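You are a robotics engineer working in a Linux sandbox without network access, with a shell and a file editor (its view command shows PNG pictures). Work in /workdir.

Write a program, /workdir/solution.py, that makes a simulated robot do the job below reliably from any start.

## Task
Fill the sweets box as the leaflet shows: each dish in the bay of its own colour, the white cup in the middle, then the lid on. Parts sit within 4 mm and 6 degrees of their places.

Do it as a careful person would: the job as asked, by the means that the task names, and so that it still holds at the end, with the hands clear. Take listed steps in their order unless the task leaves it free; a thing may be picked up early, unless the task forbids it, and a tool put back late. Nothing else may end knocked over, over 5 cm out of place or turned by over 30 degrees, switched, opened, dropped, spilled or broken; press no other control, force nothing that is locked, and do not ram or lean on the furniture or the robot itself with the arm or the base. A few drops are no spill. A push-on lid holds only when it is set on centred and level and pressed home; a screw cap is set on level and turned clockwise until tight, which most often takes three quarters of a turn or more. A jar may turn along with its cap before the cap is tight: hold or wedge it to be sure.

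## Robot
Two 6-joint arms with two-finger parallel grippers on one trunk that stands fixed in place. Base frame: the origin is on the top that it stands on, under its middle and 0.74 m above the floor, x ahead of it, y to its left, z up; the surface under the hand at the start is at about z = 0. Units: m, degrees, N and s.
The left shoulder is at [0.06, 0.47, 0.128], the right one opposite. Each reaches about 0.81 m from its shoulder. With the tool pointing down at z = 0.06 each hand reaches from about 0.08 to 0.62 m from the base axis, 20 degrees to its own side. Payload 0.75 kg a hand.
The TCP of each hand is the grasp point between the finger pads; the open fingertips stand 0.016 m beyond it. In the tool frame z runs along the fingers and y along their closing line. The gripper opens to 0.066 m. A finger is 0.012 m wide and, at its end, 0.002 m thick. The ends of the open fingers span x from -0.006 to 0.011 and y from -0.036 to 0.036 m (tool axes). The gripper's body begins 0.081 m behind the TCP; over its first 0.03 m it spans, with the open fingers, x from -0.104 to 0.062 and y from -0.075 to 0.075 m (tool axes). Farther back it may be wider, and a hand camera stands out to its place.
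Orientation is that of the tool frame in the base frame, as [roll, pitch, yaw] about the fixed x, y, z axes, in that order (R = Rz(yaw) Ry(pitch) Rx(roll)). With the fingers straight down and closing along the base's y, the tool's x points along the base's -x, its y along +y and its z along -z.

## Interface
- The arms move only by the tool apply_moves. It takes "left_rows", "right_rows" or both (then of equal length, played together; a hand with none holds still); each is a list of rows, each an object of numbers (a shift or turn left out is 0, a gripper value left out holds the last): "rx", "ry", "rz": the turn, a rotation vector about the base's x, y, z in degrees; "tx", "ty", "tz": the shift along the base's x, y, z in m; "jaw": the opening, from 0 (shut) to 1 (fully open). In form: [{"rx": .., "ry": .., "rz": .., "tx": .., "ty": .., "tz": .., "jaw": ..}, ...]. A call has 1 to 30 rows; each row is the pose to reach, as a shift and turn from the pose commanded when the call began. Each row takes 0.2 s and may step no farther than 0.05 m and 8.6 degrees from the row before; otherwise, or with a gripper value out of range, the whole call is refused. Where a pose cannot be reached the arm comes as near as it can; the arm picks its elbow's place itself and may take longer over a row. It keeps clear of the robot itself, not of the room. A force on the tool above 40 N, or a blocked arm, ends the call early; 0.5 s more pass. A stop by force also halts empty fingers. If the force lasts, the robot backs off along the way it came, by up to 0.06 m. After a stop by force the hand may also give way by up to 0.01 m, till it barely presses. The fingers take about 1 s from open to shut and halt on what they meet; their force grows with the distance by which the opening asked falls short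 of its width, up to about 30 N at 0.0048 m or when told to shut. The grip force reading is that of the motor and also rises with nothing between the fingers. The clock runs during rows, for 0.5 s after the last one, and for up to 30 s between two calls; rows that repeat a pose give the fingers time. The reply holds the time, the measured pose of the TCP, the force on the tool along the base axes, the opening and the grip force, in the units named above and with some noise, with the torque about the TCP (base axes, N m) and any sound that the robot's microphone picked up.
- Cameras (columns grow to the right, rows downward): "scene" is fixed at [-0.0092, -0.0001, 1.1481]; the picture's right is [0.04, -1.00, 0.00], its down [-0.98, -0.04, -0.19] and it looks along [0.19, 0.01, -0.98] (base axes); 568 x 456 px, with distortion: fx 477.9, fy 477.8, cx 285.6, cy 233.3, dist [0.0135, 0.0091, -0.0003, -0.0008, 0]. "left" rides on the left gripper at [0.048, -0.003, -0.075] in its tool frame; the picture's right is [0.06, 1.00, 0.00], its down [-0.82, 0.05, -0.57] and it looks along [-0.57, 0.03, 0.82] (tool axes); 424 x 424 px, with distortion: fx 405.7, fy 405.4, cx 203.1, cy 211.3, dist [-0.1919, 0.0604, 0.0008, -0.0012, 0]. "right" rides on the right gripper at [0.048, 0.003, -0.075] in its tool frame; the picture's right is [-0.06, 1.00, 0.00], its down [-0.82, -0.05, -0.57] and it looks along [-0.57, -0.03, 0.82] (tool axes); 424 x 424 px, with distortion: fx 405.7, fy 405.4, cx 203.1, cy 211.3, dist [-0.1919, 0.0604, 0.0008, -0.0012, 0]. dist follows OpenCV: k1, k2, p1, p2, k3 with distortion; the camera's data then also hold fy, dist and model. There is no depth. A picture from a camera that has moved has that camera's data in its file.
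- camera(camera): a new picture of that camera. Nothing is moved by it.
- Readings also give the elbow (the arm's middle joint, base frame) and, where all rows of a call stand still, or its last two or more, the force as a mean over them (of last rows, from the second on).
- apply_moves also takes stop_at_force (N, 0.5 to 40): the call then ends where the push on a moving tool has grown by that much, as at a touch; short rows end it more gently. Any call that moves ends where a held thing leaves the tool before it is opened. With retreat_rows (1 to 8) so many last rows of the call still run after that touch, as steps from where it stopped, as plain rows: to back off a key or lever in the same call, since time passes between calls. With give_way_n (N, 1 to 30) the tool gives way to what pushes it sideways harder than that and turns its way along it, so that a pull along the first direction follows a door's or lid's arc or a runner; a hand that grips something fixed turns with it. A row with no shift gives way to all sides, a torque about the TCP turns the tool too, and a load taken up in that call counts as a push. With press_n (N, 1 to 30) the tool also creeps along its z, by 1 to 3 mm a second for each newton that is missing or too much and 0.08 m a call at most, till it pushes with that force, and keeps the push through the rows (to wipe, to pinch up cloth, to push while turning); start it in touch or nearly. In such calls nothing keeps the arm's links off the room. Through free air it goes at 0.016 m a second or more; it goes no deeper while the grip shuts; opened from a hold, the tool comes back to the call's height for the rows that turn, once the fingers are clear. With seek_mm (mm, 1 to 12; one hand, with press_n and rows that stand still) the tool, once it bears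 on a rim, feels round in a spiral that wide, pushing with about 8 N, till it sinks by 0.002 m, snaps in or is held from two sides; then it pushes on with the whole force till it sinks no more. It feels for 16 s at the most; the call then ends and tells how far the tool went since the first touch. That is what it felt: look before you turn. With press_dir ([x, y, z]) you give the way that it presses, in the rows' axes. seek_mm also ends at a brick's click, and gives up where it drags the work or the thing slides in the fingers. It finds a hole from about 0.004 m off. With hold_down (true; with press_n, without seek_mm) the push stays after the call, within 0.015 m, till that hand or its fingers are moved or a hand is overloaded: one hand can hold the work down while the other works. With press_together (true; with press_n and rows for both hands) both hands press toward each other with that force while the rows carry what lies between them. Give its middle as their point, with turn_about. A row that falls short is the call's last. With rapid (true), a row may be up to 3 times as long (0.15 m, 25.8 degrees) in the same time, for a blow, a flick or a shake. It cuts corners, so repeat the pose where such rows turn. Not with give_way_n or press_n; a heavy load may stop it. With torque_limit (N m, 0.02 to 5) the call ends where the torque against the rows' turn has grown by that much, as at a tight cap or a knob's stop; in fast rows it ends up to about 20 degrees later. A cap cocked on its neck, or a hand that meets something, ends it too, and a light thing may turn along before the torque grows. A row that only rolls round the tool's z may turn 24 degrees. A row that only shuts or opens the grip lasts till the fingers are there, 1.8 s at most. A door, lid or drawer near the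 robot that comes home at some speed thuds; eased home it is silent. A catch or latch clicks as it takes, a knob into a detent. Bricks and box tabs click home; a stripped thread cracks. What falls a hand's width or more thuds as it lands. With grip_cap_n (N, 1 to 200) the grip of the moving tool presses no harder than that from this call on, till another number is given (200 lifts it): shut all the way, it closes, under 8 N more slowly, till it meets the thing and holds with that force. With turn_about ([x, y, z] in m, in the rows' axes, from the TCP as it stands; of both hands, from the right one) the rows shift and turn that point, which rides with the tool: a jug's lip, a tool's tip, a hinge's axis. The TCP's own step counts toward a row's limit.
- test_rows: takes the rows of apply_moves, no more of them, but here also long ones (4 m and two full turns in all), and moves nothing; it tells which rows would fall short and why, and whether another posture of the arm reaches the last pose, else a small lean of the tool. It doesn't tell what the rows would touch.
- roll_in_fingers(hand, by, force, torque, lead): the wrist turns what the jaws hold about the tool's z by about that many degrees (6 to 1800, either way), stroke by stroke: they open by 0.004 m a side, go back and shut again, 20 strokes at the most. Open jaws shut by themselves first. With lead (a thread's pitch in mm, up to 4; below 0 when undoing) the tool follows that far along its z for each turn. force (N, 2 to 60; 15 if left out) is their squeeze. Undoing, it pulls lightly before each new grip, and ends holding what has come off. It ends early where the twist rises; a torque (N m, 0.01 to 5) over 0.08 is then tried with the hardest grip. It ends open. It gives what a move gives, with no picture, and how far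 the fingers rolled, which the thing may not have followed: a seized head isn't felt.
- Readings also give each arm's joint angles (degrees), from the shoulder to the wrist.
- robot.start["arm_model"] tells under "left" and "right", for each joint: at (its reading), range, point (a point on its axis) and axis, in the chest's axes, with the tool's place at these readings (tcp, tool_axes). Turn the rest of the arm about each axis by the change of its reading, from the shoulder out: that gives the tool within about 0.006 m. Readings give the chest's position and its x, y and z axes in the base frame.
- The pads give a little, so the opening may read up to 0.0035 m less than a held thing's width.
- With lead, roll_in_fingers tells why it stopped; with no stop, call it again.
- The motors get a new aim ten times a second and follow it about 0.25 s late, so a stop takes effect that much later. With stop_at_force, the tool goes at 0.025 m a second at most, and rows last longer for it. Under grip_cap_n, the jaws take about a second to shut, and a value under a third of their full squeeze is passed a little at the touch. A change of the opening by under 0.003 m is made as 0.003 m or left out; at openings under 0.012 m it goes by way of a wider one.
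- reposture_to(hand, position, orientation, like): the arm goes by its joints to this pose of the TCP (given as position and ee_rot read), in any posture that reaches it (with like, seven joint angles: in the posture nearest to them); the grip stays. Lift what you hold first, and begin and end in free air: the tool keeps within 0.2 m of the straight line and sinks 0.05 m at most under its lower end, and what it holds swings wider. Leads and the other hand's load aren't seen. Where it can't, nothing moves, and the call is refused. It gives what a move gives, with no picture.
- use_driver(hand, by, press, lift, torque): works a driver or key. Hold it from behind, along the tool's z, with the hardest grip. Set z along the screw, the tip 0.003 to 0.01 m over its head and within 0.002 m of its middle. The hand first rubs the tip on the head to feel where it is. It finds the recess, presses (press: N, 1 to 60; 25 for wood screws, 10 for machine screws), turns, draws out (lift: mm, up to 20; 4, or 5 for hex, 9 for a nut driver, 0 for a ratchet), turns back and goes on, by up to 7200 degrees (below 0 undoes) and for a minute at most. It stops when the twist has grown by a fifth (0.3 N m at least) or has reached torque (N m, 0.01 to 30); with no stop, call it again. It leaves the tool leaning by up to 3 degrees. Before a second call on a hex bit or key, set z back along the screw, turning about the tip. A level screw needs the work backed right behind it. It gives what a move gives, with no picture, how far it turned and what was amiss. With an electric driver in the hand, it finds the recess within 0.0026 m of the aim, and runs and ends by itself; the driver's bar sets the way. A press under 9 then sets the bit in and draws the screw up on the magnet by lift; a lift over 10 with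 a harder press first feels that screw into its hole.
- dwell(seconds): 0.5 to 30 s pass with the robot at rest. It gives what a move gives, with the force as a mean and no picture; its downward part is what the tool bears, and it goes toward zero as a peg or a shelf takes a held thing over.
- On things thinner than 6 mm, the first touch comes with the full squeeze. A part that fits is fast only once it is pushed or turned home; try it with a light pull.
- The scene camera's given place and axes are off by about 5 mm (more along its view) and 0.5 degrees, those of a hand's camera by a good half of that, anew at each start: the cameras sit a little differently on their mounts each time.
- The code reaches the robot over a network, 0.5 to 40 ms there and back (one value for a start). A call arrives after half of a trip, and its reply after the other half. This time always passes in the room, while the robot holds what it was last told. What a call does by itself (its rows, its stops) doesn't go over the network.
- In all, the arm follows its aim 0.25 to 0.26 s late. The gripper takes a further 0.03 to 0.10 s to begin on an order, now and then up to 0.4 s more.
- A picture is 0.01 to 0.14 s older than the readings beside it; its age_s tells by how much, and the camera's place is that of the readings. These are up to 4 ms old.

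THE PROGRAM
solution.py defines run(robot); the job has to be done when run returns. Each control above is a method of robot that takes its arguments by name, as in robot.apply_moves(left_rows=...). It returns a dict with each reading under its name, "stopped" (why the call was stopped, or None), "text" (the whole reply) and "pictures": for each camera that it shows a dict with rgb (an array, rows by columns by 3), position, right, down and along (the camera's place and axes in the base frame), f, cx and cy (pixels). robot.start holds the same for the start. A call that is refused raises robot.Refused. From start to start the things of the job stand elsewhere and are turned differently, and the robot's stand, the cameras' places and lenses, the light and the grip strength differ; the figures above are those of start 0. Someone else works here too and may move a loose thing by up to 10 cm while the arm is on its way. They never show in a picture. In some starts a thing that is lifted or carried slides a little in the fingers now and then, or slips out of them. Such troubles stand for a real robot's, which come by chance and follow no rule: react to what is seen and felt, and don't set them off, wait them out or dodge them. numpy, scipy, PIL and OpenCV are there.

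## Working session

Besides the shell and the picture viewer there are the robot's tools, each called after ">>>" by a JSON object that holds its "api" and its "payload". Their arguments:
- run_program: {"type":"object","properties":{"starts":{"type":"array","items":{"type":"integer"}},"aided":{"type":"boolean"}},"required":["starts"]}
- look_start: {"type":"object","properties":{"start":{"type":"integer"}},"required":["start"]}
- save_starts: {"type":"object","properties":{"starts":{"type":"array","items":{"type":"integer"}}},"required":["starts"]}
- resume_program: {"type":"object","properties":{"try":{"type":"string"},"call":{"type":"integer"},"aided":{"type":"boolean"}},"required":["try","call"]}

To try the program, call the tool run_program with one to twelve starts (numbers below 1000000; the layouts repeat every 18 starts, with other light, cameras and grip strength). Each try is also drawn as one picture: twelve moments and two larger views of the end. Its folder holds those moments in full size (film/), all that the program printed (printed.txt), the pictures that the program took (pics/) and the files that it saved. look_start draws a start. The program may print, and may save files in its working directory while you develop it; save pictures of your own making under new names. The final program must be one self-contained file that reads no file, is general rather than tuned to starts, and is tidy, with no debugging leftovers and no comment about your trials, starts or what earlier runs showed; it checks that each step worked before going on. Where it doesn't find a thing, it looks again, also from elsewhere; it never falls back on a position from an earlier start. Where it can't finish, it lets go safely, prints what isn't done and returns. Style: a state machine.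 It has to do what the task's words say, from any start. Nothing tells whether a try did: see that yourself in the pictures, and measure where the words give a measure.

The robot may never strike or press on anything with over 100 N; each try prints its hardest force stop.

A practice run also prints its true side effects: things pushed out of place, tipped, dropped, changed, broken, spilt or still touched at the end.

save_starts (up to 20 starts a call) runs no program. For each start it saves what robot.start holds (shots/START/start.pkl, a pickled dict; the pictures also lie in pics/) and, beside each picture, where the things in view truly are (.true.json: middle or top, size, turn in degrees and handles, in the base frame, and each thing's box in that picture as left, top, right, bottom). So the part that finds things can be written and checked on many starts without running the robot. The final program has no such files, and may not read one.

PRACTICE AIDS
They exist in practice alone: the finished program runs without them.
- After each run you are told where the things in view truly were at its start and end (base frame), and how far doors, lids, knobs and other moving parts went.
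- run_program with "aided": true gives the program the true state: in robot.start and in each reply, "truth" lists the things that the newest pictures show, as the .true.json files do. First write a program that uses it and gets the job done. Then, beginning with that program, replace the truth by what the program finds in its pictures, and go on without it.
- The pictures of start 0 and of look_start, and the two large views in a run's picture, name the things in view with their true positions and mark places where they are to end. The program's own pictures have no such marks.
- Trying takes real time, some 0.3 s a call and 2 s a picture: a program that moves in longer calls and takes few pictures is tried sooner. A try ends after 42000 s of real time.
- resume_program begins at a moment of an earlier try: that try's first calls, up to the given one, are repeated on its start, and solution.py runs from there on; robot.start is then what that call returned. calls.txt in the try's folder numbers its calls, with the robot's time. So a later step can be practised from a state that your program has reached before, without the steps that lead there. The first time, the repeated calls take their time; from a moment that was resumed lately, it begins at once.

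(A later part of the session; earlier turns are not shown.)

```bash
cd /workdir; cat dev/p4_hand.py dev/p5_plan.py
```

```text
from p3_fit import *  #DEV
LOG = []  #DEV

# ---------------------------------------------------------------- the arms

DOWN = np.diag([-1.0, 1.0, -1.0, 1.0])    # the tool pointing down, its camera looking toward +x
WRIST = np.array([0.0, 0.0, -0.2])
REACH = 0.598                             # from shoulder to wrist, the elbow still a little bent
JOINTS = [0, 1, 3, 4, 5, 6]
PLAY = np.array([0.15, 0.8, 0.05, 0.12, 0.2, 0.15])    # degrees by which a moving joint trails its aim
ROW_KEYS = ("tx", "ty", "tz", "rx", "ry", "rz")


class Stopped(Exception):
    """A move ended early."""


class Hand:
    """An arm with its gripper and camera."""

    def __init__(self, robot, side):
        self.robot, self.side, self.reading = robot, side, robot.start
        model = robot.start["arm_model"][side]
        chest = framed(robot.start["chest axes"], robot.start["chest position"])
        self.model_angles = np.array(model["at"])[JOINTS]
        self.pivots = carry(chest, model["point"])[JOINTS]
        self.axes = (np.array(model["axis"]) @ chest[:3, :3].T)[JOINTS]
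        self.shoulder = self.pivots[1]
        self.lag = np.zeros(6)
        self.skew = np.zeros(3)    # the true attitude against the reading, in axes that turn with the arm
        self.offset = np.zeros(3)  # the true position against the reading
        self.mount = inverse(self.read_pose) @ camera_pose(robot.start["pictures"][side])
        self.gains = []

    @property
    def read_pose(self):
        turn = Rotation.from_euler("xyz", self.reading[self.side + "_ee_rot"], degrees=True)
        return pose(self.reading[self.side + "_position"], turn.as_rotvec(degrees=True))

    @property
    def T(self):
        return self.corrected(self.read_pose, 1)

    @property
    def joints(self):
        return np.array(self.reading[self.side + "_joint angles"])[JOINTS]

    @property
    def opening(self):
        return self.reading[self.side + "_width"]

    def arm(self, T):
        """From the shoulder to the wrist, with the tool at pose T."""
        return carry(self.corrected(T, -1), WRIST) - self.shoulder

    def corrected(self, T, sign):
        """From a pose as read to the true one (sign 1), or back (sign -1)."""
        heading = bearing(carry(T, WRIST) - self.shoulder)
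        V = pose(turn=sign * carry(yawed(heading), self.skew)) @ T
        V[:3, 3] = T[:3, 3] + sign * self.offset
        return V

    def jacobian(self):
        T, tcp, columns = np.eye(4), self.read_pose[:3, 3], []
        for pivot, axis, angle in zip(self.pivots, self.axes, self.joints - self.model_angles):
            turn = T[:3, :3] @ axis
            columns.append(np.r_[np.radians(np.cross(turn, tcp - carry(T, pivot))), turn])
            T = T @ pose(pivot, axis * angle) @ pose(-pivot)
        return np.array(columns).T

    def polar(self, T):
        """A pose as heading and radius from the shoulder, height, yaw against the heading, and lean."""
        offset, yaw = T[:3, 3] - self.shoulder, yaw_of(T @ DOWN)
        lean = turn_of(inverse(yawed(yaw) @ DOWN) @ T)
        return np.r_[bearing(offset), norm(offset[:2]), T[2, 3], wrap(yaw - bearing(offset)), lean]

    def from_polar(self, polar):
        heading, radius, height, yaw, *lean = polar
        return yawed(heading, self.shoulder * (1, 1, 0)) @ yawed(yaw, (radius, 0, height)) @ DOWN @ pose(turn=lean)

    def reachable(self, T):
        """The pose, drawn toward the shoulder as far as the arm's length demands."""
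        arm = self.arm(T)
        excess = norm(arm[:2]) - np.sqrt((REACH + 0.004) ** 2 - arm[2] ** 2)
        return shifted(T, -max(excess, 0) * arm * (1, 1, 0) / norm(arm[:2]))

    def arc(self, A, B, shares, pull=0.0):
        """Poses on the way round the shoulder from A to B, drawn in by `pull` in the middle."""
        a, b = self.polar(A), self.polar(B)
        inward = np.eye(7)[1] * pull
        return [self.reachable(self.from_polar(a + (b - a) * t - inward * np.sin(np.pi * t))) for t in shares]

    def send(self, steps, jaw=None):
        rows = [dict(zip(ROW_KEYS, map(float, step))) for step in steps]
        if jaw is not None:
            rows = [dict(row, jaw=float(np.clip(jaw / FULL_OPENING, 0, 1))) for row in rows]
        self.reading = self.robot.apply_moves(**{self.side + "_rows": rows})
        LOG.append(("move", self.side, rows[-1], len(rows), {k: v for k, v in self.reading.items() if k != "truth"}))  #DEV
        if self.reading["stopped"]:
            raise Stopped(self.reading["stopped"])

    def move(self, goal, pull=0.0, pace=0.03):
        """Go to a pose with a soft start and stop. Short moves also take up the play of the joints."""
        start = self.T
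        samples = self.arc(start, goal, np.linspace(0, 1, 9), pull)
        length, turn = np.sum([[norm(part) for part in gap(*pair)] for pair in zip(samples, samples[1:])], axis=0)
        count = int(1.6 * max(length / pace, turn / 8)) + 2
        if count > 30:
            self.move(samples[4], pace=pace)
            return self.move(goal, pace=pace)
        shares = (1 - np.cos(np.linspace(0, np.pi, count + 1)[1:])) / 2
        path = self.arc(start, goal, shares, pull)
        steps = np.array([np.concatenate(gap(self.read_pose, self.corrected(T, -1))) for T in path])
        jacobian, before, aim = self.jacobian(), self.joints, np.zeros(6)
        if length < 0.08 and turn < 25:
            wanted = np.linalg.lstsq(jacobian, steps[-1], rcond=None)[0]
            if abs(wanted[1]) < 0.7 and wanted[1] * self.lag[1] <= 0.1:
                # The shoulder has the most play: rather lean a little than turn it back.
                weights = np.array([2000] * 3 + [1] * 3)
                wanted = np.linalg.lstsq(jacobian * (1, 0, 1, 1, 1, 1) * weights[:, None], steps[-1] * weights, rcond=None)[0]
                steps = np.outer(shares, jacobian @ wanted)
            slack = np.where(abs(wanted) > 0.03, PLAY * np.sign(wanted) - self.lag, 0)
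            steps, aim = steps + jacobian @ slack, wanted + slack
        self.send(steps)
        moved = self.joints - before
        self.lag = np.where(abs(moved) > 0.15 + PLAY / 5, PLAY * np.sign(moved), np.clip(self.lag + aim, -PLAY, PLAY))
        LOG.append(("goal", self.side, start, goal, self.T, moved, aim))  #DEV

    def rise(self, height):
        if self.T[2, 3] < height - 0.008:
            self.move(shifted(self.T, (height - self.T[2, 3]) * UP), pace=0.02)

    def set_jaw(self, opening):
        self.send(np.zeros((2, 6)), opening)

    def look(self):
        """A picture from the hand's camera, without the part that its fingers hide."""
        return self.raw_view().behind(fingers_shape(self.opening), self.T)

    def raw_view(self):
        picture = self.robot.camera(camera=self.side)["pictures"][self.side]
        gains = white_balance(picture["rgb"])
        if gains is not None:
            self.gains.append(gains)
        view = View(picture, self.T @ self.mount, np.median(self.gains or [np.ones(3)], axis=0))
        view.index = len(LOG)  #DEV
        LOG.append(("pic", self.side, picture, view.T, np.median(self.gains or [np.ones(3)], axis=0), self.T, self.opening))  #DEV
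        return view

    def calibrate_mount(self):
        """Find the camera's true place on the gripper from how it sees the fingers."""
        result = fit(self.raw_view(), fingers_shape(self.opening), self.T, (35, 20, 10, 5, 3, 2), (0.01, 0.7))
        note("mount", self.side, round(result.share, 2), result.count, gap(self.T, result.T)[0] * 1000)  #DEV
        if result.share < 0.8:
            return False
        self.mount = inverse(result.T) @ self.T @ self.mount
        return True

    def calibrate_skew(self, first, second):
        """Correct the attitude from two sights (hand's pose, box's pose) of the level, resting box."""
        travel = (second[0] - first[0])[:2, 3]
        seeming = travel - (second[1] - first[1])[:2, 3]
        turn = np.degrees(np.cross((first[1] + second[1])[:3, 2] / 2, UP))
        turn[2] = wrap(bearing(travel) - bearing(seeming))
        note("skew", self.side, turn, norm(seeming) * 1000, norm(travel) * 1000)  #DEV
        if abs(norm(seeming) - norm(travel)) > 0.008 or norm(turn) > 12:
            return False
        self.skew = self.skew + carry(yawed(-bearing(self.arm(self.T))), turn)
        return True


def note(*items):  #DEV
    text = " ".join(str(np.round(i, 1).tolist()) if isinstance(i, np.ndarray) else f"{i:.2f}" if isinstance(i, float) else str(i) for i in items)  #DEV
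    LOG.append(("note", text))  #DEV
from p4_hand import *  #DEV

# ---------------------------------------------------------------- where the hands can go, and how to take a part

GRIP_HEIGHTS = dict(dict.fromkeys(COLOURS, -0.013), white=-0.0115, lid=0.006)    # of the fingertips over a part's origin
POLE_RADIUS = 0.03        # the trunk's pole at the origin
IMPOSSIBLE = 1000.0


def hand_points(opening):
    """Points on the fingers and on the gripper's body, with the room that each wants round it."""
    fingers = [tip + (root - tip) * share for tip, root in (finger(opening, 1), finger(opening, -1))
               for share in (0, 0.1, 0.2, 0.35, 0.5, 0.75, 1)]
    body = dots(np.array([[-0.104, -0.035], [-0.02, -0.075], [0.062, -0.075], [0.062, 0.075], [-0.02, 0.075],
                          [-0.104, 0.035]]), 0.04)
    points = np.vstack(fingers + [at(body, -0.081), at(body, -0.14), at(hexagon(0.04), -0.24)])
    return points, np.where(points[:, 2] < -0.06, 0.012, 0.001)


OPEN_HAND = hand_points(FULL_OPENING)


def grasps(name):
    """The poses of the tool, in the part's frame, that hold it: [(cost, pose)]."""
    return [(abs(pitch / 16) ** 2 + abs(roll) / 2,
             yawed(yaw, GRIP_HEIGHTS[name] * UP) @ DOWN @ pose(turn=(roll, pitch, 0)) @ pose(-FINGERTIP))
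            for yaw in range(90, 450, 180 if name in COLOURS else 60)
            for pitch in (0, -8, 8, -16, 16, -24, 24) for roll in (0, -6, 6)]


def seats(name):
    """The part's right poses in the box's frame."""
    return [SEATS[name] @ yawed(yaw) for yaw in range(0, 360, SHAPES[name].period)]


class Plan:
    """Which hand takes a part by which grasp, and to which seat in the box or spot on the table."""

    def __init__(self, cost, hand=None, grasp=None, seat=None, spot=None):
        self.cost, self.hand, self.grasp, self.seat, self.spot = cost, hand, grasp, seat, spot


class Room:
    """What has been seen of the things on the table."""

    def __init__(self):
        self.poses, self.seated, self.overviews = {}, {}, []

    def box(self):
        """The box's shape with the dishes that sit in it."""
        inside = {name: T for name, T in self.seated.items() if name != "lid"}
        shape = box_shape(inside)
        for name, T in inside.items():
            shape = shape.plus(SHAPES[name], T)
        return shape

    def put(self, name, T):
        self.poses[name] = T
        if name == "box":
            self.poses.update({part: T @ seat for part, seat in self.seated.items()})

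    def in_box(self, T):
        return "box" in self.poses and norm((T - self.poses["box"])[:2, 3]) < 0.09

    def judge(self, name):
        """Whether a part sits in its place, as it and the box were last seen."""
        seen = inverse(self.poses["box"]) @ self.poses[name]
        seat = nearest(seats(name), seen)
        shift, turn = gap(seat, seen)
        note("SEAT", name, shift * 1000, turn)  #DEV
        self.seated.pop(name, None)
        level = -0.006 < shift[2] < 0.0035 and norm(turn[:2]) < (2.7 if name == "lid" else 5)
        if level and norm(shift[:2]) < 0.004 and abs(turn[2]) < 5:
            self.seated[name] = shifted(seat @ yawed(turn[2]), np.clip(shift, -0.0014, 0.0014) * (1, 1, 0))
        return name in self.seated

    def clearance(self, points, ignore=()):
        """For each point, about how far it is from the nearest thing."""
        gaps = norm(points[:, :2]) - POLE_RADIUS
        for name, T in self.poses.items():
            if name not in ignore:
                hull = SHAPES[name].hull @ inverse(T)
                gaps = np.minimum(gaps, (points @ hull[:, :3].T + hull[:, 3]).max(1))
        return gaps

    def room_for(self, T, ignore=()):
        points, margins = OPEN_HAND
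        return (self.clearance(carry(T, points), ignore) - margins).min()

    def strain(self, hand, T, ignore=()):
        """How awkward it is for the hand to come down to a pose."""
        stretch = norm(hand.arm(shifted(T, 0.02 * UP)))
        if not 0.17 < stretch < REACH:
            return IMPOSSIBLE
        roll = abs(wrap(yaw_of(T @ DOWN) - bearing(hand.arm(T))))
        if roll > 155:
            return IMPOSSIBLE
        return (max(stretch - 0.575, 0) / 0.012 + max(roll - 90, 0) / 90
                + (max(0.005 - self.room_for(T, ignore), 0) / 0.004) ** 2)

    def bare(self, points):
        """For each point, how surely it is plain table top."""
        sights = [sample(view.like("table"), pixels) * view.free(pixels)
                  for view in self.overviews for pixels in [view.project(points)]]
        return np.max(sights, axis=0)

    def plan(self, hands, name):
        """The easiest way to seat a part; where no one hand can, to a spot from which the other can go on."""
        inside = ("box", name) + tuple(self.seated)
        picks, places, direct = [], [], Plan(IMPOSSIBLE)
        for hand in hands:
            for cost, grasp in grasps(name):
                picks.append(Plan(cost + self.strain(hand, self.poses[name] @ grasp, (name,)), hand, grasp))
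                ends = [(self.strain(hand, self.poses["box"] @ seat @ grasp, inside), seat) for seat in seats(name)]
                end, seat = min(ends, key=lambda option: option[0])
                places.append(Plan(cost + end, hand, grasp, seat))
                direct = min(direct, Plan(picks[-1].cost + end, hand, grasp, seat), key=lambda option: option.cost)
        if direct.cost < 4:
            return direct
        return min(direct, self.relay(name, picks, places), key=lambda option: option.cost)

    def relay(self, name, picks, places):
        """The easiest way to a free spot on the table from which one of the later `places` can go on."""
        def easiest(options, spot):
            return min(((option.cost + self.strain(option.hand, spot @ option.grasp, (name,)), option)
                        for option in options), key=lambda pair: pair[0])

        picks, places = (sorted(options, key=lambda option: option.cost)[:6] for options in (picks, places))
        footprint = at(patch(hexagon(norm(SHAPES[name].corners[:, :2]).max())), 0)
        best = Plan(IMPOSSIBLE)
        for x, y in itertools.product(np.arange(0.10, 0.5, 0.02), np.arange(-0.4, 0.4, 0.02)):
            room = self.clearance(footprint + (x, y, 0.012), (name,)).min()
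            if room < 0.003:
                continue
            base = 3 + max(0.025 - room, 0) / 0.015 + 12 * (1 - self.bare(footprint + (x, y, 0)).mean())
            for yaw in range(0, 360, 30) if base < best.cost else ():
                spot = yawed(yaw, (x, y, HEIGHTS[name]))
                cost, pick = easiest(picks, spot)
                if base + cost < best.cost:
                    cost += base + easiest(places, spot)[0]
                    if cost < best.cost:
                        best = Plan(cost, pick.hand, pick.grasp, spot=spot)
        return best

    def viewpoint(self, hand, target, distance, yaw=0):
        """A free pose from which the hand's camera has the target between its fingers; None if there is none."""
        sight = carry(hand.mount, distance * np.array([0, -0.14, 1]))
        heading = bearing(target - hand.shoulder)
        for pitch, turn in itertools.product((0, -15, -30), (0, 35, -35, 70, -70, 110, -110)):
            T = yawed(heading + yaw + turn, target) @ DOWN @ pose(turn=(0, pitch, 0)) @ pose(-sight)
            polar = hand.polar(T)
            if norm(hand.arm(T)) < REACH - 0.01 and polar[1] > 0.16 and abs(polar[3]) < 155 and self.room_for(T) > 0.01:
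                return T
        return None

    def route(self, hand, goal, height, load=np.zeros((0, 3)), ignore=()):
        """The lowest clear way to a pose: (height, pull toward the shoulder)."""
        points = np.vstack([OPEN_HAND[0], load])
        ways = []
        for lift, pull in itertools.product((0, 0.03, 0.06), (0, 0.05, 0.1, 0.15)):
            ends = [shifted(T, max(height + lift - T[2, 3], 0) * UP) for T in (hand.T, goal)]
            room = min(self.clearance(carry(T, points), ignore).min()
                       for T in hand.arc(*ends, np.linspace(0.1, 0.9, 14), pull))
            ways.append((min(room, 0.02) - 0.01 * lift - 0.001 * pull, height + lift, pull))
            if room >= 0.02:
                break
        return max(ways)[1:]
```

```bash
cd /workdir; cat dev/p6_job.py
```

```text
from p5_plan import *  #DEV
import pickle, traceback  #DEV

# ---------------------------------------------------------------- the job, as a state machine

MOST_TRIES = 7
LOOK_DISTANCE = 0.28
TRAVEL_HEIGHT = 0.125
CARRY_CLEARANCE = 0.07    # of a carried part's bottom over the table
SWEEP = [np.array([x, y]) for x in (0.14, 0.32, 0.5) for y in np.linspace(-0.42, 0.42, 6)]


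def title(name):
    return {"white": "the white cup", "lid": "the lid", "box": "the box"}.get(name, f"the {name} dish")


class Job:
    """Each state is a method that does one step, checks it and returns the next state."""

    def __init__(self, robot):
        self.robot, self.room = robot, Room()
        self.hands = [Hand(robot, side) for side in ("left", "right")]
        self.hand = self.hands[0]
        self.hints, self.tries = {}, dict.fromkeys(PARTS, 0)
        self.name, self.plan = None, None
        self.hold = None    # the carried part's pose in the tool frame

    def run(self):
        state = self.prepare
        while state:
            note("STATE", state.__name__, self.name, self.hand.side, self.hand.reading["time_s"])  #DEV
            try:
                state = state()
            except (Stopped, self.robot.Refused) as trouble:
                print(f"Interrupted in step '{state.__name__}': {trouble}")
                state = self.recover

    # ------------------------------------------------------------ getting about

    def travel(self, goal):
        hand, height, load, ignore = self.hand, TRAVEL_HEIGHT, np.zeros((0, 3)), ()
        if self.carrying():
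            load, ignore = carry(self.hold, SHAPES[self.name].corners), (self.name,)
            height = CARRY_CLEARANCE + goal[2, 3] - carry(goal, load)[:, 2].min()
        height, pull = self.room.route(hand, goal, height, load, ignore)
        hand.rise(height)
        hand.move(shifted(goal, max(height - goal[2, 3], 0) * UP), pull)
        if goal[2, 3] < height - 0.005:
            hand.move(goal, pace=0.02)

    def carrying(self):
        return self.hold is not None and self.hand is self.plan.hand

    def park(self):
        hand = self.hand
        home = hand.from_polar([12 * np.sign(hand.shoulder[1]), 0.21, 0.24, 0, 0, 0, 0])
        if norm(gap(hand.T, home)[0]) > 0.03:
            self.travel(home)

    def use(self, hand):
        if hand is not self.hand:
            self.park()
            self.hand = hand

    # ------------------------------------------------------------ looking

    def shape(self, name):
        return self.room.box() if name == "box" else SHAPES[name]

    def level(self, name):
        """The height at which a thing's origin usually is."""
        return 0.0 if name == "box" else HEIGHTS[name] + 0.006

    def overview(self):
        self.park()
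        picture = self.robot.camera(camera="scene")["pictures"]["scene"]
        gains = white_balance(picture["rgb"])
        LOG.append(("pic", "scene", picture, camera_pose(picture), gains, None, None))  #DEV
        return View(picture, camera_pose(picture), np.ones(3) if gains is None else gains)

    def candidates(self, view, name):
        shape = self.shape(name)
        found = search(view, shape, (0.33, 0, self.level(name)), (0.3, 0.52),
                       np.arange(0, shape.period, 4 + shape.period / 45), 0.003, keep=3)
        return [T[:3, 3] for _, T in found]

    def look_at(self, target, hand=None, yaw=0):
        """Bring a hand's camera over a point and take a picture; None if no hand gets there."""
        def remoteness(other):
            laden = self.hold is not None and other is self.plan.hand
            return norm((target - other.shoulder)[:2]) - 0.12 * (other is self.hand) + laden

        for hand in [hand] if hand else sorted(self.hands, key=remoteness):
            T = self.room.viewpoint(hand, target, LOOK_DISTANCE, yaw)
            if T is not None:
                self.use(hand)
                self.travel(T)
                view = hand.look()
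                return view.behind(SHAPES[self.name], hand.T @ self.hold) if self.carrying() else view
        return None

    def spot(self, view, name, target):
        """Look for a thing in a picture taken from afar, and note where it is."""
        for lift in (0, 0.03) if name in self.room.poses and name != "box" else (0,):
            result = locate(view, name, self.shape(name), np.r_[target[:2], self.level(name) + lift], 0.16)
            if result and name != "box" and self.room.in_box(result.T) and (result.share < 0.86 or not self.tries[name]):
                continue    # an empty bay can look much like a dish
            if result and -0.025 < result.T[2, 3] - self.level(name) < 0.075:
                note("spot", name, result.share, result.count, result.T[:3, 3] * 1000, yaw_of(result.T), tilt_of(result.T))  #DEV
                LOG.append(("fit", view.index, name, result.T, dict(self.room.seated)))  #DEV
                self.room.put(name, result.T)
                return True
        return False

    def leads(self, name):
        """Where to look for a thing, and from which side: where it was, where the scene camera suggests, all over."""
        last = self.room.poses[name][:3, 3] if name in self.room.poses else self.hints[name]
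        yield last, 0
        yield last, 60
        for place in self.candidates(self.overview(), name):
            yield place, -40
        for place in sorted(SWEEP, key=lambda place: norm(place - last[:2])):
            yield np.r_[place, 0.03], 0

    def sight(self, name):
        for target, yaw in self.leads(name):
            view = self.look_at(target, yaw=yaw)
            if view is None:
                continue
            unseen = [other for other in PARTS if other not in self.room.poses and other != name]
            if unseen:
                self.room.overviews.append(view)
            for other in unseen:
                self.spot(view, other, target)
            if self.spot(view, name, target):
                return view
        return None

    def follow(self, view, name, T, trust):
        """Refine a thing's pose in a picture taken from near; None if it isn't about there."""
        result = track(view, name, self.shape(name), T, trust)
        if result:  #DEV
            note("track", name, result.share, result.count, "moved", gap(T, result.T)[0] * 1000, gap(T, result.T)[1], "spread", result.spread * [1e3, 1e3, 1e3, 1, 1, 1])  #DEV
            LOG.append(("fit", view.index, name, result.T, dict(self.room.seated)))  #DEV
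        else:  #DEV
            note("track", name, "LOST")  #DEV
            LOG.append(("fit", view.index, name, T, dict(self.room.seated)))  #DEV
        return result and result.T

    def watch_load(self, with_box):
        """Renew the carried part's pose in the hand, and the box's. Returns a state if one of them is amiss."""
        hand = self.hand
        view = hand.look()
        held = self.follow(view, self.name, hand.T @ self.hold, (0.003, 3.0)) if self.gripping() else None
        if held is None or norm(gap(held, hand.T @ self.hold)[0]) > 0.025:
            return self.recover
        self.hold = inverse(hand.T) @ held
        if with_box:
            rest = view.behind(SHAPES[self.name], held, 3)
            box = self.follow(rest, "box", self.room.poses["box"], (0.005, (0.7, 0.7, 3.0)))
            if box is None:
                return self.find_box
            self.room.put("box", box)
        return None

    def sits(self, view, name):
        """Whether the picture shows a part in its place in the box."""
        self.room.seated.pop(name, None)
        T = self.follow(view, name, self.room.poses[name], (0.004, 3.0))
        box = None if T is None else self.follow(view.behind(SHAPES[name], T, 2), "box", self.room.poses["box"], (0.005, 1.5))
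        if box is None:
            return False
        self.room.put("box", box)
        self.room.put(name, T)
        return self.room.judge(name)

    def gripping(self):
        return 0.6 * self.grip_width() < self.plan.hand.opening < self.grip_width() + 0.006

    def grip_width(self):
        return 2 * KNOB_RADIUS if self.name == "lid" else DISH_WIDTH

    def destination(self):
        return self.plan.spot if self.plan.seat is None else self.room.poses["box"] @ self.plan.seat

    # ------------------------------------------------------------ states

    def prepare(self):
        """Calibrate each hand's camera on its fingers, and take both hands out of the way."""
        for hand in self.hands:
            self.hand = hand
            hand.rise(0.2)
            calibrated = hand.calibrate_mount()
            self.park()
            if not calibrated:
                hand.calibrate_mount()
        return self.survey

    def survey(self):
        """Find the leaflet's stand and a first guess for everything else with the scene camera."""
        view = self.overview()
        self.room.overviews.append(view)
        score, T = search(view, SHAPES["leaflet"], (0.52, 0, 0), (0.12, 0.2), range(-9, 10, 3), 0.004)[0]
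        note("leaflet", score, T[:3, 3] * 1000, yaw_of(T))  #DEV
        self.room.put("leaflet", T)
        self.hints = {name: self.candidates(view, name)[0] for name in ("box",) + PARTS}
        return self.align

    def align(self):
        """Find the box, and true up each hand's attitude on it."""
        if not self.sight("box"):
            return self.finish
        seen = {}
        for hand in sorted(self.hands, key=lambda hand: hand is not self.hand):
            for yaw in (0, 40, -40):
                sights = []
                for side in (-0.045, 0.045):
                    box = self.room.poses["box"][:3, 3]
                    target = box + carry(yawed(bearing(box - hand.shoulder)), (-0.02, side, 0.01))
                    view = self.look_at(target, hand, yaw)
                    if view and self.spot(view, "box", target):
                        sights.append((hand.T, self.room.poses["box"]))
                if len(sights) == 2 and hand.calibrate_skew(*sights) and self.spot(hand.look(), "box", target):
                    seen[hand] = self.room.poses["box"][:3, 3]
                    break
        for hand, place in seen.items():
            offset = np.mean(list(seen.values()), axis=0) * (1, 1, 0) - place
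            hand.offset = offset if norm(offset) < 0.02 else offset * UP
            note("offset", hand.side, offset * 1000)  #DEV
        self.room.put("box", shifted(self.room.poses["box"], self.hand.offset))
        return self.take_stock

    def take_stock(self):
        """Find every part, so that the hands can keep clear of them."""
        for name in sorted(PARTS, key=lambda name: norm(self.hints[name] - self.hand.shoulder)):
            if name not in self.room.poses and not self.sight(name):
                return self.finish
        return self.choose

    def choose(self):
        """Take the parts in the leaflet's order."""
        self.name = next((name for name in PARTS if name not in self.room.seated), None)
        if self.name is None or self.tries[self.name] >= MOST_TRIES:
            return self.finish
        self.tries[self.name] += 1
        self.plan = self.room.plan(self.hands, self.name)
        if self.plan.cost >= IMPOSSIBLE:
            return self.find
        note("plan", self.name, self.plan.hand.side, self.plan.cost, self.plan.hand.polar(self.plan.grasp)[4:], "seat" if self.plan.spot is None else self.plan.spot[:3, 3] * 1000)  #DEV
        return self.approach

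    def find(self):
        """Look for the part anew; it may well be in its place."""
        view = self.sight(self.name)
        if view and self.room.in_box(self.room.poses[self.name]):
            self.sits(view, self.name)
        return self.choose if view else self.finish

    def approach(self):
        """Come down round the part with open fingers, correcting by sight at each stage."""
        name, grasp, planned = self.name, self.plan.grasp, self.room.poses[self.name]
        self.use(self.plan.hand)
        hand = self.hand
        if hand.opening < FULL_OPENING - 0.003:
            hand.set_jaw(FULL_OPENING)
        self.travel(planned @ pose(0.07 * UP) @ grasp @ pose((0.015, 0, 0)))
        stages = [(0.022, 0.0025), (0, 0.002)]
        for _ in range(10):
            T = self.follow(hand.look(), name, self.room.poses[name], (0.006, 3.0))
            if T is None:
                return self.find
            self.room.put(name, T)
            if norm(gap(planned, T)[0]) > 0.025 or norm(gap(planned, T)[1]) > 15:
                hand.rise(TRAVEL_HEIGHT)
                return self.choose
            shift, turn = gap(hand.T, T @ pose(stages[0][0] * UP) @ grasp)
            note("off", stages[0][0], shift * 1000, turn)  #DEV
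            if norm(shift[:2]) < stages[0][1] and abs(shift[2]) < 0.0015 + stages[0][0] / 5 and norm(turn) < 2.5:
                stages.pop(0)
                if not stages:
                    return self.grip
            hand.move(T @ pose(stages[0][0] * UP) @ grasp, pace=0.015)
        return self.choose

    def grip(self):
        """Shut the fingers, lift the part a little and see that it came along."""
        hand = self.hand
        hand.set_jaw(0)
        note("grip", hand.opening * 1000, hand.reading[hand.side + "_grasp_force"])  #DEV
        if not self.gripping():
            return self.recover
        self.hold = inverse(hand.T) @ self.room.poses[self.name]
        hand.move(shifted(hand.T, 0.035 * UP), pace=0.012)
        return self.watch_load(False) or self.deliver

    def deliver(self):
        """Carry the part to over its place."""
        self.use(self.plan.hand)
        self.travel(self.destination() @ pose(0.05 * UP) @ inverse(self.hold))
        return self.watch_load(self.plan.seat is not None) or self.lower

    def find_box(self):
        self.tries[self.name] += 1
        return self.deliver if self.tries[self.name] < MOST_TRIES and self.sight("box") else self.recover

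    def lower(self):
        """Bring the part down by stages, lining it up by sight before each."""
        hand = self.hand
        stages = [(0.021, 0.0012), (0.009, 0.0015), (0.001, 0.003)]
        if self.name == "lid":
            stages.insert(0, (0.047, 0.002))
        if self.plan.seat is None:
            stages = [(0.014, 0.005)]
        for height, tolerance in stages:
            for _ in range(4):
                hand.move(self.destination() @ pose(height * UP) @ inverse(self.hold), pace=0.008)
                trouble = self.watch_load(self.plan.seat is not None)
                if trouble:
                    return trouble
                shift, turn = gap(hand.T @ self.hold, self.destination() @ pose(height * UP))
                note("off", height * 1000, shift * 1000, turn)  #DEV
                if norm(shift[:2]) < tolerance and shift[2] > -0.004 and abs(turn[2]) < 800 * tolerance:
                    break
        return self.set_down

    def set_down(self):
        """Go down in small steps till the part stands, let go and back off."""
        hand, stalls = self.hand, 0
        while stalls < 2 and (hand.T @ self.hold)[2, 3] > self.destination()[2, 3] - 0.01:
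            before = hand.T
            hand.move(shifted(before, -0.003 * UP))
            note("down", gap(before, hand.T)[0] * 1000, np.array(hand.reading[hand.side + "_wrist_force"]))  #DEV
            stalls = stalls + 1 if hand.T[2, 3] > before[2, 3] - 0.001 else 0
        self.room.put(self.name, hand.T @ self.hold)
        hand.set_jaw(self.grip_width() + 0.011)
        self.hold = None
        hand.move(shifted(hand.T, 0.03 * UP), pace=0.012)
        return self.find if self.plan.seat is None else self.inspect

    def inspect(self):
        """See that the part sits in its place."""
        hand, name = self.hand, self.name
        hand.set_jaw(FULL_OPENING)
        hand.move(hand.T @ pose((0.035, 0, -0.06 if name == "lid" else -0.04)))
        return self.choose if self.sits(hand.look(), name) else self.find

    def recover(self):
        """After a slip or a stop: put down what is still held, or else open the hand and look for the part anew."""
        self.use(self.plan.hand)
        self.hand.send(np.zeros((1, 6)))
        if self.hold is not None and self.gripping():
            return self.put_aside
        self.hold = None
        self.hand.set_jaw(FULL_OPENING)
        self.hand.rise(TRAVEL_HEIGHT)
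        return self.find

    def put_aside(self):
        """Set the held part down on a free spot of the table."""
        held = [Plan(0, self.hand, inverse(self.hold))]
        self.plan = self.room.relay(self.name, held, held)
        self.travel(self.destination() @ pose(0.025 * UP) @ inverse(self.hold))
        return self.set_down

    def finish(self):
        self.park()
        undone = [title(name) for name in PARTS if name not in self.room.seated]
        print("Not in place: " + ", ".join(undone) if undone else "The box is filled and its lid is on.")


def run(robot):
    job = Job(robot)  #DEV
    LOG.clear()  #DEV
    try:  #DEV
        return job.run()  #DEV
    except Exception:  #DEV
        return traceback.print_exc()  #DEV
    finally:  #DEV
        print("tries", list(job.tries.values()), "t", max(h.reading["time_s"] for h in job.hands))  #DEV
        pickle.dump(LOG, open("log.pkl", "wb"))  #DEV
        open("notes.txt", "w").write("\n".join(f"{i} {e[1]}" for i, e in enumerate(LOG) if e[0] == "note"))  #DEV
    Job(robot).run()
```

View /workdir/start0/pics/000_scene.png

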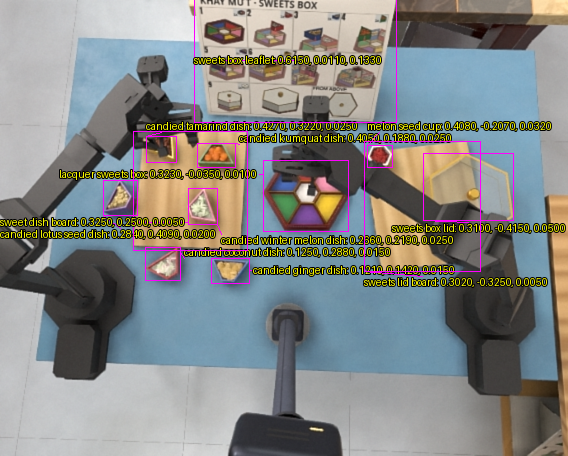

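```bash
cd /workdir; ls runs; ls runs/009_start0 | head -20; cat dev/show.py; cat dev/viz.py; grep -n "" runs/009_start0/notes.txt | sed -n 1,140p | cut -d: -f2- | cut -c1-170
```

```text
002_start15
003_start0
004_start0
005_start1
005_start2
005_start3
005_start4
006_start0
007_start0
007_start1
008_start0
009_start0
009_start1
009_start2
calls.txt
film
film.png
log.pkl
notes.txt
pics
printed.txt
solution.py
import sys,pickle
from viz import *
from p6_job import *
def pics(d):
    L=pickle.load(open(d+'/log.pkl','rb')); P={}
    for i,e in enumerate(L):
        if e[0]=='pic':
            v=View(e[2],e[3],e[4] if e[4] is not None else np.ones(3)); v.side=e[1]; v.hand=e[5]; v.opening=e[6]; v.fits=[]; v.index=i
            P[i]=v
        if e[0]=='fit': P[e[1]].fits.append(e[2:])
    return L,P
def shape_of(name,seated):
    r=Room(); r.seated=seated; return r.box() if name=='box' else SHAPES[name]
def masked(v): return v if v.hand is None else v.behind(fingers_shape(v.opening),v.hand)
def render(v,scale=1.2,plain=False):
    w=masked(v); im=draw(v,[],scale)
    for name,T,seated in ([] if plain else v.fits):
        s=shape_of(name,seated); a=draw(w,[(s,T)],scale); b=draw(w,[],scale); m=(a!=b).any(-1); im[m]=a[m]
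        if name!='box': w=w.behind(s,T,3)
    return label(im,f"{v.index} {v.side} "+','.join(f[0] for f in v.fits))
if __name__=='__main__':
    L,P=pics('/workdir/runs/'+sys.argv[1]); a=sys.argv[2]
    ids=[i for i in P if int(a.split('-')[0])<=i<=int(a.split('-')[1])] if '-' in a else [max(k for k in P if k<=int(x)) for x in a.split(',')]
    sc=float(sys.argv[3]) if len(sys.argv)>3 else 1.0
    sheet([render(P[i],sc,'plain' in sys.argv) for i in ids],'/tmp/a.png',min(len(ids),max(1,int(1750/(424*sc)))))
from p3_fit import *
from PIL import Image
def draw(view, items, scale=2, cover=None):
    im=cv2.resize(np.clip(view.rgb,0,255).astype(np.uint8),None,fx=scale,fy=scale,interpolation=cv2.INTER_CUBIC)
    if view.blocked.any():
        b=cv2.resize(view.blocked,None,fx=scale,fy=scale)>0.5
        cs,_=cv2.findContours(b.astype(np.uint8),cv2.RETR_LIST,cv2.CHAIN_APPROX_NONE); cv2.drawContours(im,cs,-1,(255,128,0),1)
    for it in items:
        shape,T=it[:2]; cv=it[2] if len(it)>2 else cover
        p,n,f,e=outline(view,shape,T)
        if not len(p): continue
        px=view.project(carry(T,p)); o=find_edges(view,px,n,f,e,2)
        for q,oo in zip(px,o):
            c=(0,255,0) if abs(oo)<1 else (255,0,255)
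            cv2.circle(im,tuple(np.round(((q+0.5)*scale-0.5)*16).astype(int)),16,c,-1,cv2.LINE_AA,4)
    return im
def sheet(ims,path,cols=2):
    h=max(i.shape[0] for i in ims); w=max(i.shape[1] for i in ims)
    W=np.zeros((h*(-(-len(ims)//cols)),w*cols,3),np.uint8)
    for j,i in enumerate(ims): W[(j//cols)*h:(j//cols)*h+i.shape[0],(j%cols)*w:(j%cols)*w+i.shape[1]]=i
    Image.fromarray(W).save(path)
def label(im,t):
    im=np.ascontiguousarray(im); cv2.putText(im,t,(4,14),0,0.45,(0,0,0),3); cv2.putText(im,t,(4,14),0,0.45,(255,255,255),1); return im
def dark_mask(v):
    m=((v.rgb.max(-1)<75)&(np.ptp(v.rgb,axis=-1)<22)).astype(np.uint8)
    m=cv2.morphologyEx(m,cv2.MORPH_OPEN,np.ones((15,15),np.uint8))
    v.blocked=cv2.dilate(m,np.ones((11,11),np.uint8)).astype(np.float32)
0 STATE prepare None left 0.00
2 mount left 1.00 170 [0.5, 2.3, -2.6]
6 mount right 0.99 163 [1.1, 1.8, -0.0]
9 STATE survey None right 10.80
11 leaflet 0.99 [520.0, 8.0, 0.0] 0.00
12 STATE align None right 10.80
16 spot box 0.92 514 [314.8, -27.3, 1.5] 1.54 2.77
21 spot box 0.95 491 [315.4, -26.8, 3.8] 1.56 2.14
26 spot box 0.93 483 [313.4, -28.1, 0.4] 1.53 2.67
28 skew right [-1.2, -2.0, 1.7] 74.34 75.39
30 spot box 0.94 488 [318.2, -29.9, 2.2] 3.18 0.45
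37 spot box 0.97 458 [323.2, -32.5, -3.8] -5.64 3.12
42 spot box 0.96 481 [317.3, -23.0, -6.8] -5.60 3.24
44 skew left [-3.0, 0.9, 7.9] 80.25 77.35
46 spot box 0.95 505 [327.8, -30.8, -1.9] 2.26 0.58
48 offset right [4.8, -0.4, -2.2]
49 offset left [-4.8, 0.4, 1.9]
50 STATE take_stock None left 36.80
54 spot red 0.99 135 [132.1, 296.0, 30.1] 36.61 0.98
56 spot pink 1.00 98 [275.9, 228.4, 36.8] -67.01 0.63
61 spot yellow 1.00 67 [427.8, 331.8, 37.8] 158.52 0.56
66 spot purple 0.97 143 [282.3, 420.4, 34.2] 70.26 12.86
71 spot blue 0.96 137 [124.9, 148.2, 29.6] -2.61 0.96
76 spot green 0.91 138 [403.7, 193.3, 39.3] -179.34 1.02
83 spot white 0.99 103 [409.9, -201.7, 51.8] 9.65 0.62
88 spot lid 0.98 319 [314.0, -410.3, 64.0] 36.01 0.35
90 STATE choose None right 73.20
91 plan red left 1.00 [0.0, -16.0, 0.0] seat
92 STATE approach red right 73.20
100 track red 0.99 184 moved [-1.3, -1.0, 0.6] [1.0, -1.1, -0.3] spread [0.1, 0.2, 0.3, 0.4, 0.6, 0.2]
102 off 0.02 [3.9, -12.8, -40.6] [0.2, -1.3, -0.2]
106 track red 0.88 238 moved [-0.8, -1.5, 0.1] [0.4, -0.7, 0.2] spread [0.1, 0.1, 0.1, 0.2, 0.3, 0.1]
108 off 0.02 [-0.9, -1.1, 0.8] [0.5, -0.6, 0.2]
112 track red 0.89 311 moved [0.1, -0.8, -0.2] [-1.1, 0.7, -1.0] spread [0.1, 0.1, 0.1, 0.1, 0.2, 0.1]
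114 off 0 [0.4, 0.0, -0.2] [-1.1, 0.6, -0.9]
115 STATE grip red left 83.30
117 grip 50.30 30.30
121 track red 0.84 255 moved [-0.3, -0.2, 0.5] [0.7, -0.5, 0.6] spread [0.1, 0.1, 0.1, 0.1, 0.2, 0.1]
123 STATE deliver red left 86.40
131 track red 0.94 286 moved [0.0, -0.0, -0.2] [-0.1, 0.4, -0.2] spread [0.1, 0.1, 0.1, 0.1, 0.2, 0.1]
133 track box 0.93 71 moved [-1.2, -2.2, -4.1] [0.3, -0.9, -0.4] spread [0.3, 0.5, 0.8, 0.4, 0.6, 0.3]
135 STATE lower red left 95.00
139 track red 0.93 283 moved [-0.0, 0.0, 0.0] [0.0, 0.0, 0.0] spread [0.1, 0.1, 0.1, 0.1, 0.2, 0.1]
141 track box 0.99 80 moved [-0.7, 1.2, 1.3] [-0.3, -0.8, 0.0] spread [0.2, 0.6, 0.8, 0.4, 0.3, 0.2]
143 off 21.00 [-1.5, -1.0, 1.6] [-0.1, -0.7, -0.1]
147 track red 0.93 284 moved [0.0, 0.0, 0.0] [0.0, 0.0, 0.0] spread [0.1, 0.1, 0.1, 0.1, 0.2, 0.1]
149 track box 0.96 75 moved [0.0, -0.1, -0.1] [-0.0, -0.0, -0.1] spread [0.2, 0.6, 0.8, 0.4, 0.3, 0.2]
151 off 21.00 [0.4, -0.5, 0.4] [-0.1, -0.2, -0.2]
155 track red 0.94 286 moved [0.0, -0.0, -0.0] [-0.1, 0.1, -0.0] spread [0.1, 0.1, 0.1, 0.1, 0.2, 0.1]
157 track box 0.87 80 moved [-0.4, -0.0, -0.2] [0.3, -0.2, 0.1] spread [0.2, 0.5, 0.7, 0.3, 0.3, 0.2]
159 off 9.00 [0.4, 0.6, -2.7] [0.7, 0.4, 0.4]
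163 track red 0.85 255 moved [-0.8, 0.6, 1.1] [1.3, -0.6, 0.7] spread [0.1, 0.1, 0.1, 0.1, 0.2, 0.1]
165 track box 0.85 102 moved [2.0, 2.8, 2.2] [0.2, 0.9, -0.3] spread [0.3, 0.7, 1.0, 0.4, 0.5, 0.4]
167 off 1.00 [4.3, 0.8, -0.1] [-0.8, 1.7, -1.3]
171 track red 0.84 253 moved [-0.2, 0.3, 0.4] [0.4, -0.1, 0.2] spread [0.1, 0.1, 0.1, 0.1, 0.2, 0.1]
173 track box 0.98 98 moved [-3.2, -1.6, -0.6] [-0.2, -0.4, 0.6] spread [0.2, 0.4, 0.6, 0.2, 0.4, 0.3]
175 off 1.00 [0.6, -1.0, -0.0] [-1.2, -1.0, 0.4]
176 STATE set_down red left 102.00
179 down [1.8, -2.0, -0.3] [-3.4, 4.5, 5.4]
182 down [0.5, -0.7, 0.0] [-1.2, -1.0, 6.2]
186 STATE inspect red left 106.70
191 track red 0.90 199 moved [2.6, -1.9, -3.5] [-1.7, -1.1, -0.7] spread [0.1, 0.2, 0.3, 0.2, 0.4, 0.2]
193 track box 0.97 228 moved [3.2, -1.4, -2.0] [-0.4, -0.4, -0.5] spread [0.1, 0.1, 0.2, 0.1, 0.2, 0.1]
195 SEAT red [1.3, -2.1, -1.2] [-1.0, -0.1, -0.3]
196 STATE choose red left 108.90
197 plan blue left 0.00 [0.0, 0.0, 0.0] seat
198 STATE approach blue left 108.90
206 track blue 0.95 228 moved [-1.4, -0.6, 1.5] [0.6, -0.3, -0.4] spread [0.1, 0.1, 0.2, 0.4, 0.7, 0.2]
208 off 0.02 [-2.3, -17.4, -44.7] [-0.3, -0.2, -0.5]
212 track blue 0.86 253 moved [-0.2, -0.2, 0.2] [-0.4, 0.5, -0.3] spread [0.1, 0.1, 0.1, 0.3, 0.6, 0.1]
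214 off 0.02 [-1.6, -0.1, 1.3] [-0.6, 0.1, -0.1]
218 track blue 0.93 333 moved [0.4, -0.3, -0.2] [0.1, -0.1, 0.0] spread [0.1, 0.0, 0.1, 0.2, 0.4, 0.1]
220 off 0 [-0.3, 0.4, -0.8] [0.3, 0.1, 0.1]
221 STATE grip blue left 119.10
223 grip 50.20 29.80
227 track blue 0.98 308 moved [-0.8, 0.0, 0.1] [-0.1, 0.2, -0.1] spread [0.1, 0.0, 0.1, 0.3, 0.4, 0.1]
229 STATE deliver blue left 122.20
237 track blue 0.90 282 moved [-0.1, -0.0, 0.2] [0.4, 0.0, 0.1] spread [0.1, 0.1, 0.1, 0.2, 0.4, 0.1]
239 track box 1.00 122 moved [0.2, 1.9, 3.5] [-0.2, 2.0, 0.2] spread [0.1, 0.2, 0.3, 0.4, 0.3, 0.1]
241 STATE lower blue left 128.50
245 track blue 0.91 285 moved [-0.1, -0.0, 0.1] [0.3, 0.1, 0.0] spread [0.1, 0.1, 0.1, 0.2, 0.4, 0.1]
247 track box 0.98 124 moved [0.0, -0.3, 0.9] [-0.1, 0.4, -0.1] spread [0.1, 0.2, 0.4, 0.3, 0.4, 0.2]
249 off 21.00 [1.5, 0.3, -2.1] [-0.5, 0.6, -0.1]
253 track blue 0.92 288 moved [-0.0, 0.0, -0.0] [-0.2, 0.0, -0.0] spread [0.1, 0.1, 0.1, 0.2, 0.4, 0.1]
255 track box 1.00 129 moved [0.1, -0.2, 0.2] [-0.1, 0.3, 0.0] spread [0.1, 0.2, 0.4, 0.3, 0.5, 0.2]
257 off 21.00 [-0.0, -1.3, 3.0] [-0.0, -0.3, 0.1]
261 track blue 0.92 286 moved [0.0, -0.0, 0.0] [0.1, -0.0, 0.0] spread [0.1, 0.1, 0.1, 0.2, 0.4, 0.1]
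263 track box 0.99 140 moved [-0.4, -0.1, -0.1] [-0.0, 0.0, 0.0] spread [0.1, 0.2, 0.4, 0.3, 0.5, 0.2]
265 off 21.00 [-0.3, -0.4, 1.6] [-0.2, -0.1, 0.0]
269 track blue 0.91 285 moved [0.0, 0.0, -0.0] [-0.2, 0.0, -0.0] spread [0.1, 0.1, 0.1, 0.2, 0.4, 0.1]
271 track box 0.98 140 moved [0.0, 0.3, -0.0] [0.1, -0.1, 0.0] spread [0.1, 0.2, 0.4, 0.3, 0.5, 0.2]
273 off 9.00 [-1.4, 2.9, -4.5] [1.0, 0.5, -0.0]
277 track blue 0.92 294 moved [0.1, 0.3, -0.4] [-1.5, -0.5, -0.3] spread [0.1, 0.1, 0.1, 0.3, 0.4, 0.1]
279 track box 0.99 223 moved [-0.0, 0.1, 0.3] [-0.2, -0.1, -0.3] spread [0.2, 0.1, 0.4, 0.3, 0.3, 0.2]
281 off 9.00 [1.2, -2.0, 3.6] [1.2, 0.5, 0.0]
285 track blue 0.93 290 moved [-0.1, -0.2, 0.4] [1.2, 0.5, 0.2] spread [0.1, 0.1, 0.1, 0.2, 0.4, 0.1]
287 track box 0.99 206 moved [-1.1, 0.9, 0.7] [-0.4, 0.1, 0.1] spread [0.2, 0.1, 0.3, 0.3, 0.3, 0.2]
289 off 9.00 [0.7, -0.6, 0.3] [-1.8, -1.0, -0.2]
293 track blue 0.94 294 moved [-0.0, -0.0, 0.1] [0.6, 0.0, 0.0] spread [0.1, 0.0, 0.1, 0.2, 0.4, 0.1]
295 track box 1.00 148 moved [1.9, -1.9, -1.1] [0.5, -0.4, -0.4] spread [0.1, 0.2, 0.4, 0.3, 0.4, 0.2]
297 off 1.00 [-0.7, 1.4, -8.3] [0.2, 0.0, -0.6]
301 track blue 0.95 296 moved [0.0, -0.0, -0.0] [0.0, -0.0, 0.0] spread [0.1, 0.0, 0.1, 0.2, 0.4, 0.1]
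303 track box 1.00 162 moved [0.1, -0.2, -0.4] [-0.1, -0.3, -0.1] spread [0.1, 0.2, 0.3, 0.3, 0.3, 0.2]
305 off 1.00 [-0.4, 0.5, -7.5] [0.7, 0.2, -0.7]
309 track blue 0.92 294 moved [0.2, 0.2, -0.1] [-0.9, -0.1, -0.3] spread [0.1, 0.1, 0.1, 0.3, 0.5, 0.1]
311 track box 0.88 225 moved [-0.1, -0.5, 2.3] [-1.2, 1.2, -1.6] spread [0.2, 0.1, 0.3, 0.2, 0.2, 0.1]
313 off 1.00 [0.6, 0.2, 1.5] [-0.1, 1.6, -0.6]
314 STATE set_down blue left 140.10
317 down [0.1, -0.1, 0.0] [5.0, -7.1, 18.0]
320 down [0.0, 0.0, -0.1] [4.3, -6.0, 21.4]
324 STATE inspect blue left 144.80
329 track blue 0.97 234 moved [-0.3, 0.3, 0.1] [1.4, 0.7, 0.4] spread [0.1, 0.1, 0.2, 0.3, 0.5, 0.2]
331 track box 0.93 405 moved [1.2, -0.3, -2.5] [1.4, -1.1, 1.4] spread [0.1, 0.1, 0.2, 0.1, 0.2, 0.1]
333 SEAT blue [-0.1, 0.4, 0.3] [-0.1, -0.2, -0.6]
334 STATE choose blue left 147.00
335 plan green left 0.00 [0.0, 0.0, 0.0] seat
336 STATE approach green left 147.00
344 track green 0.95 219 moved [-1.5, -1.8, 1.3] [0.1, 0.2, -0.6] spread [0.1, 0.1, 0.3, 0.5, 0.8, 0.2]
346 off 0.02 [-1.7, -16.9, -47.4] [0.1, 0.2, -0.5]
350 track green 0.97 284 moved [0.4, -0.1, 0.3] [0.2, -0.0, -0.2] spread [0.1, 0.1, 0.1, 0.3, 0.5, 0.1]
352 off 0.02 [-0.4, -0.5, 3.2] [0.1, -0.3, -0.2]
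356 track green 0.96 328 moved [-0.0, -0.0, -0.0] [-0.1, -0.2, -0.1] spread [0.0, 0.0, 0.1, 0.3, 0.4, 0.1]
358 off 0 [1.8, -0.0, -1.3] [0.1, -0.3, -0.1]
359 STATE grip green left 156.10
361 grip 50.20 30.10
365 track green 0.90 271 moved [-1.7, 0.1, 0.1] [0.1, 0.3, 0.1] spread [0.1, 0.0, 0.2, 0.4, 0.5, 0.1]
367 STATE deliver green left 159.10
375 track green 0.87 262 moved [0.3, 0.3, 0.2] [-1.0, 0.3, 0.1] spread [0.1, 0.1, 0.1, 0.3, 0.5, 0.1]
377 track box 0.89 173 moved [-0.7, -0.2, -0.5] [0.0, -0.5, 0.2] spread [0.1, 0.2, 0.4, 0.2, 0.2, 0.1]
379 STATE lower green left 164.70
383 track green 0.92 277 moved [-0.1, -0.2, 0.2] [0.9, -0.4, -0.2] spread [0.1, 0.0, 0.1, 0.3, 0.5, 0.1]
385 track box 0.91 196 moved [0.0, 0.8, 0.9] [0.2, 0.3, -0.2] spread [0.1, 0.1, 0.2, 0.1, 0.2, 0.1]
387 off 21.00 [0.5, 1.6, 2.1] [-1.1, 0.5, -0.1]
391 track green 0.91 274 moved [-0.0, 0.0, -0.1] [-0.3, -0.0, 0.0] spread [0.1, 0.0, 0.1, 0.3, 0.5, 0.1]
393 track box 0.91 175 moved [0.2, -0.2, 0.0] [-0.1, -0.1, -0.1] spread [0.1, 0.1, 0.2, 0.1, 0.2, 0.1]
395 off 21.00 [0.2, -0.2, 1.3] [-0.0, -0.1, 0.0]
399 track green 0.93 281 moved [-0.0, 0.1, -0.1] [-0.4, -0.0, 0.1] spread [0.1, 0.0, 0.1, 0.3, 0.5, 0.1]
401 track box 0.91 203 moved [0.1, -0.2, -0.4] [-0.0, 0.1, -0.1] spread [0.1, 0.1, 0.3, 0.1, 0.2, 0.1]
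403 off 9.00 [0.2, -0.4, -0.4] [1.2, 0.4, -0.5]
407 track green 0.95 286 moved [0.0, -0.0, 0.0] [0.1, 0.2, 0.0] spread [0.1, 0.0, 0.1, 0.3, 0.5, 0.1]
```

```bash
cd /workdir/dev; cat t12.py; cat data.py; head -12 ../runs/009_start0/calls.txt | cut -c1-200; tail -3 ../runs/009_start0/calls.txt | cut -c1-200
```

```text
from data import *
import time
ims=[]
for st in (1,2,3,4):
    V=load(f'../runs/005_start{st}'); out=[]
    for v in V[9:]:
        dark_mask(v); Tt=true_pose(v.truth[v.tag]); t0=time.time()
        f=locate(v,v.tag,SHAPES[v.tag],np.r_[Tt[:2,3],{'box':0,'lid':0.058,'white':0.046}.get(v.tag,0.034)],0.15)
        out.append(f"{v.tag[:3]} {f.share:.2f}/{time.time()-t0:.1f}s"+(str(np.degrees(f.T[:2,2]).round()) if v.tag=='lid' else '') if f else v.tag+' NONE')
        for n in PARTS+('box',):
            if n==v.tag: continue
            f=locate(v,n,SHAPES[n],np.r_[Tt[:2,3],{'box':0,'lid':0.058,'white':0.046}.get(n,0.034)],0.15)
            if f and n in v.truth and norm((f.T-true_pose(v.truth[n]))[:2,3])>0.03: out.append(f'FALSE {n} {f.share:.2f}')
    print(st,' '.join(out))
from viz import *
from arm0 import read
import pickle,glob
NAMES={'candied coconut dish':'red','candied ginger dish':'blue','candied kumquat dish':'green','candied lotus seed dish':'purple','candied tamarind dish':'yellow','candied winter melon dish':'pink','melon seed cup':'white','sweets box lid':'lid','lacquer sweets box':'box','sweets box leaflet':'leaflet','sweet dish board':'board1','sweets lid board':'board2'}
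def true_pose(t):
    n=NAMES[t['name']]; c=np.array(t['centre'])
    if n=='box': return yawed(t['yaw']+90,(c[0],c[1],0))
    if n=='leaflet': return yawed(t['yaw']+90,(c[0],c[1],0))@pose((-0.0965,0,0))
    if n=='lid': return yawed(t['yaw']+90,c+(0,0,0.0105))
    return yawed(t['yaw']+90,c+(0,0,t['size'][2]/2))
def load(d):
    L=pickle.load(open(d+'/log.pkl','rb')); truth={}
    for t in L[0][1].get('truth',[]): truth[NAMES[t['name']]]=t
    out=[]; gs={}
    for e in L[1:]:
        if e[0]=='pic':
            g=white_balance(e[4]['pictures'][e[2]]['rgb'])
            if g is not None: gs.setdefault(e[2],[]).append(g)
    for e in L[1:]:
        if e[0]=='pic':
            for t in e[4].get('truth',[]): truth[NAMES[t['name']]]=t
            v=View(e[4]['pictures'][e[2]],camera_pose(e[4]['pictures'][e[2]]),np.median(gs[e[2]],0)); v.cam=e[2]; v.read=e[3]; v.tag=NAMES.get(e[1],e[1]); v.truth=truth; v.run=d; out.append(v)
    return out

import json
def shot(st,cam):
    S=pickle.load(open(f'/workdir/shots/{st}/start.pkl','rb')); p=S['pictures'][cam]; g=white_balance(p['rgb'])
    v=View(p,camera_pose(p),g if g is not None else (1,1,1)); v.read=S; v.cam=cam
    v.truth={NAMES[t['name']]:t for t in json.load(open(f'/workdir/shots/{st}/pics/000_{cam}.true.json'))['things']}
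    return v
def make(tag): return SHAPES[tag]
1 0.0 s camera
2 4.2 s apply_moves
3 4.2 s camera
4 10.8 s apply_moves
5 10.8 s camera
6 17.4 s apply_moves
7 17.4 s camera
8 19.9 s apply_moves
9 19.9 s camera
10 21.9 s apply_moves
11 21.9 s camera
12 22.1 s camera
453 703.0 s apply_moves
454 703.0 s camera
455 708.2 s apply_moves
```

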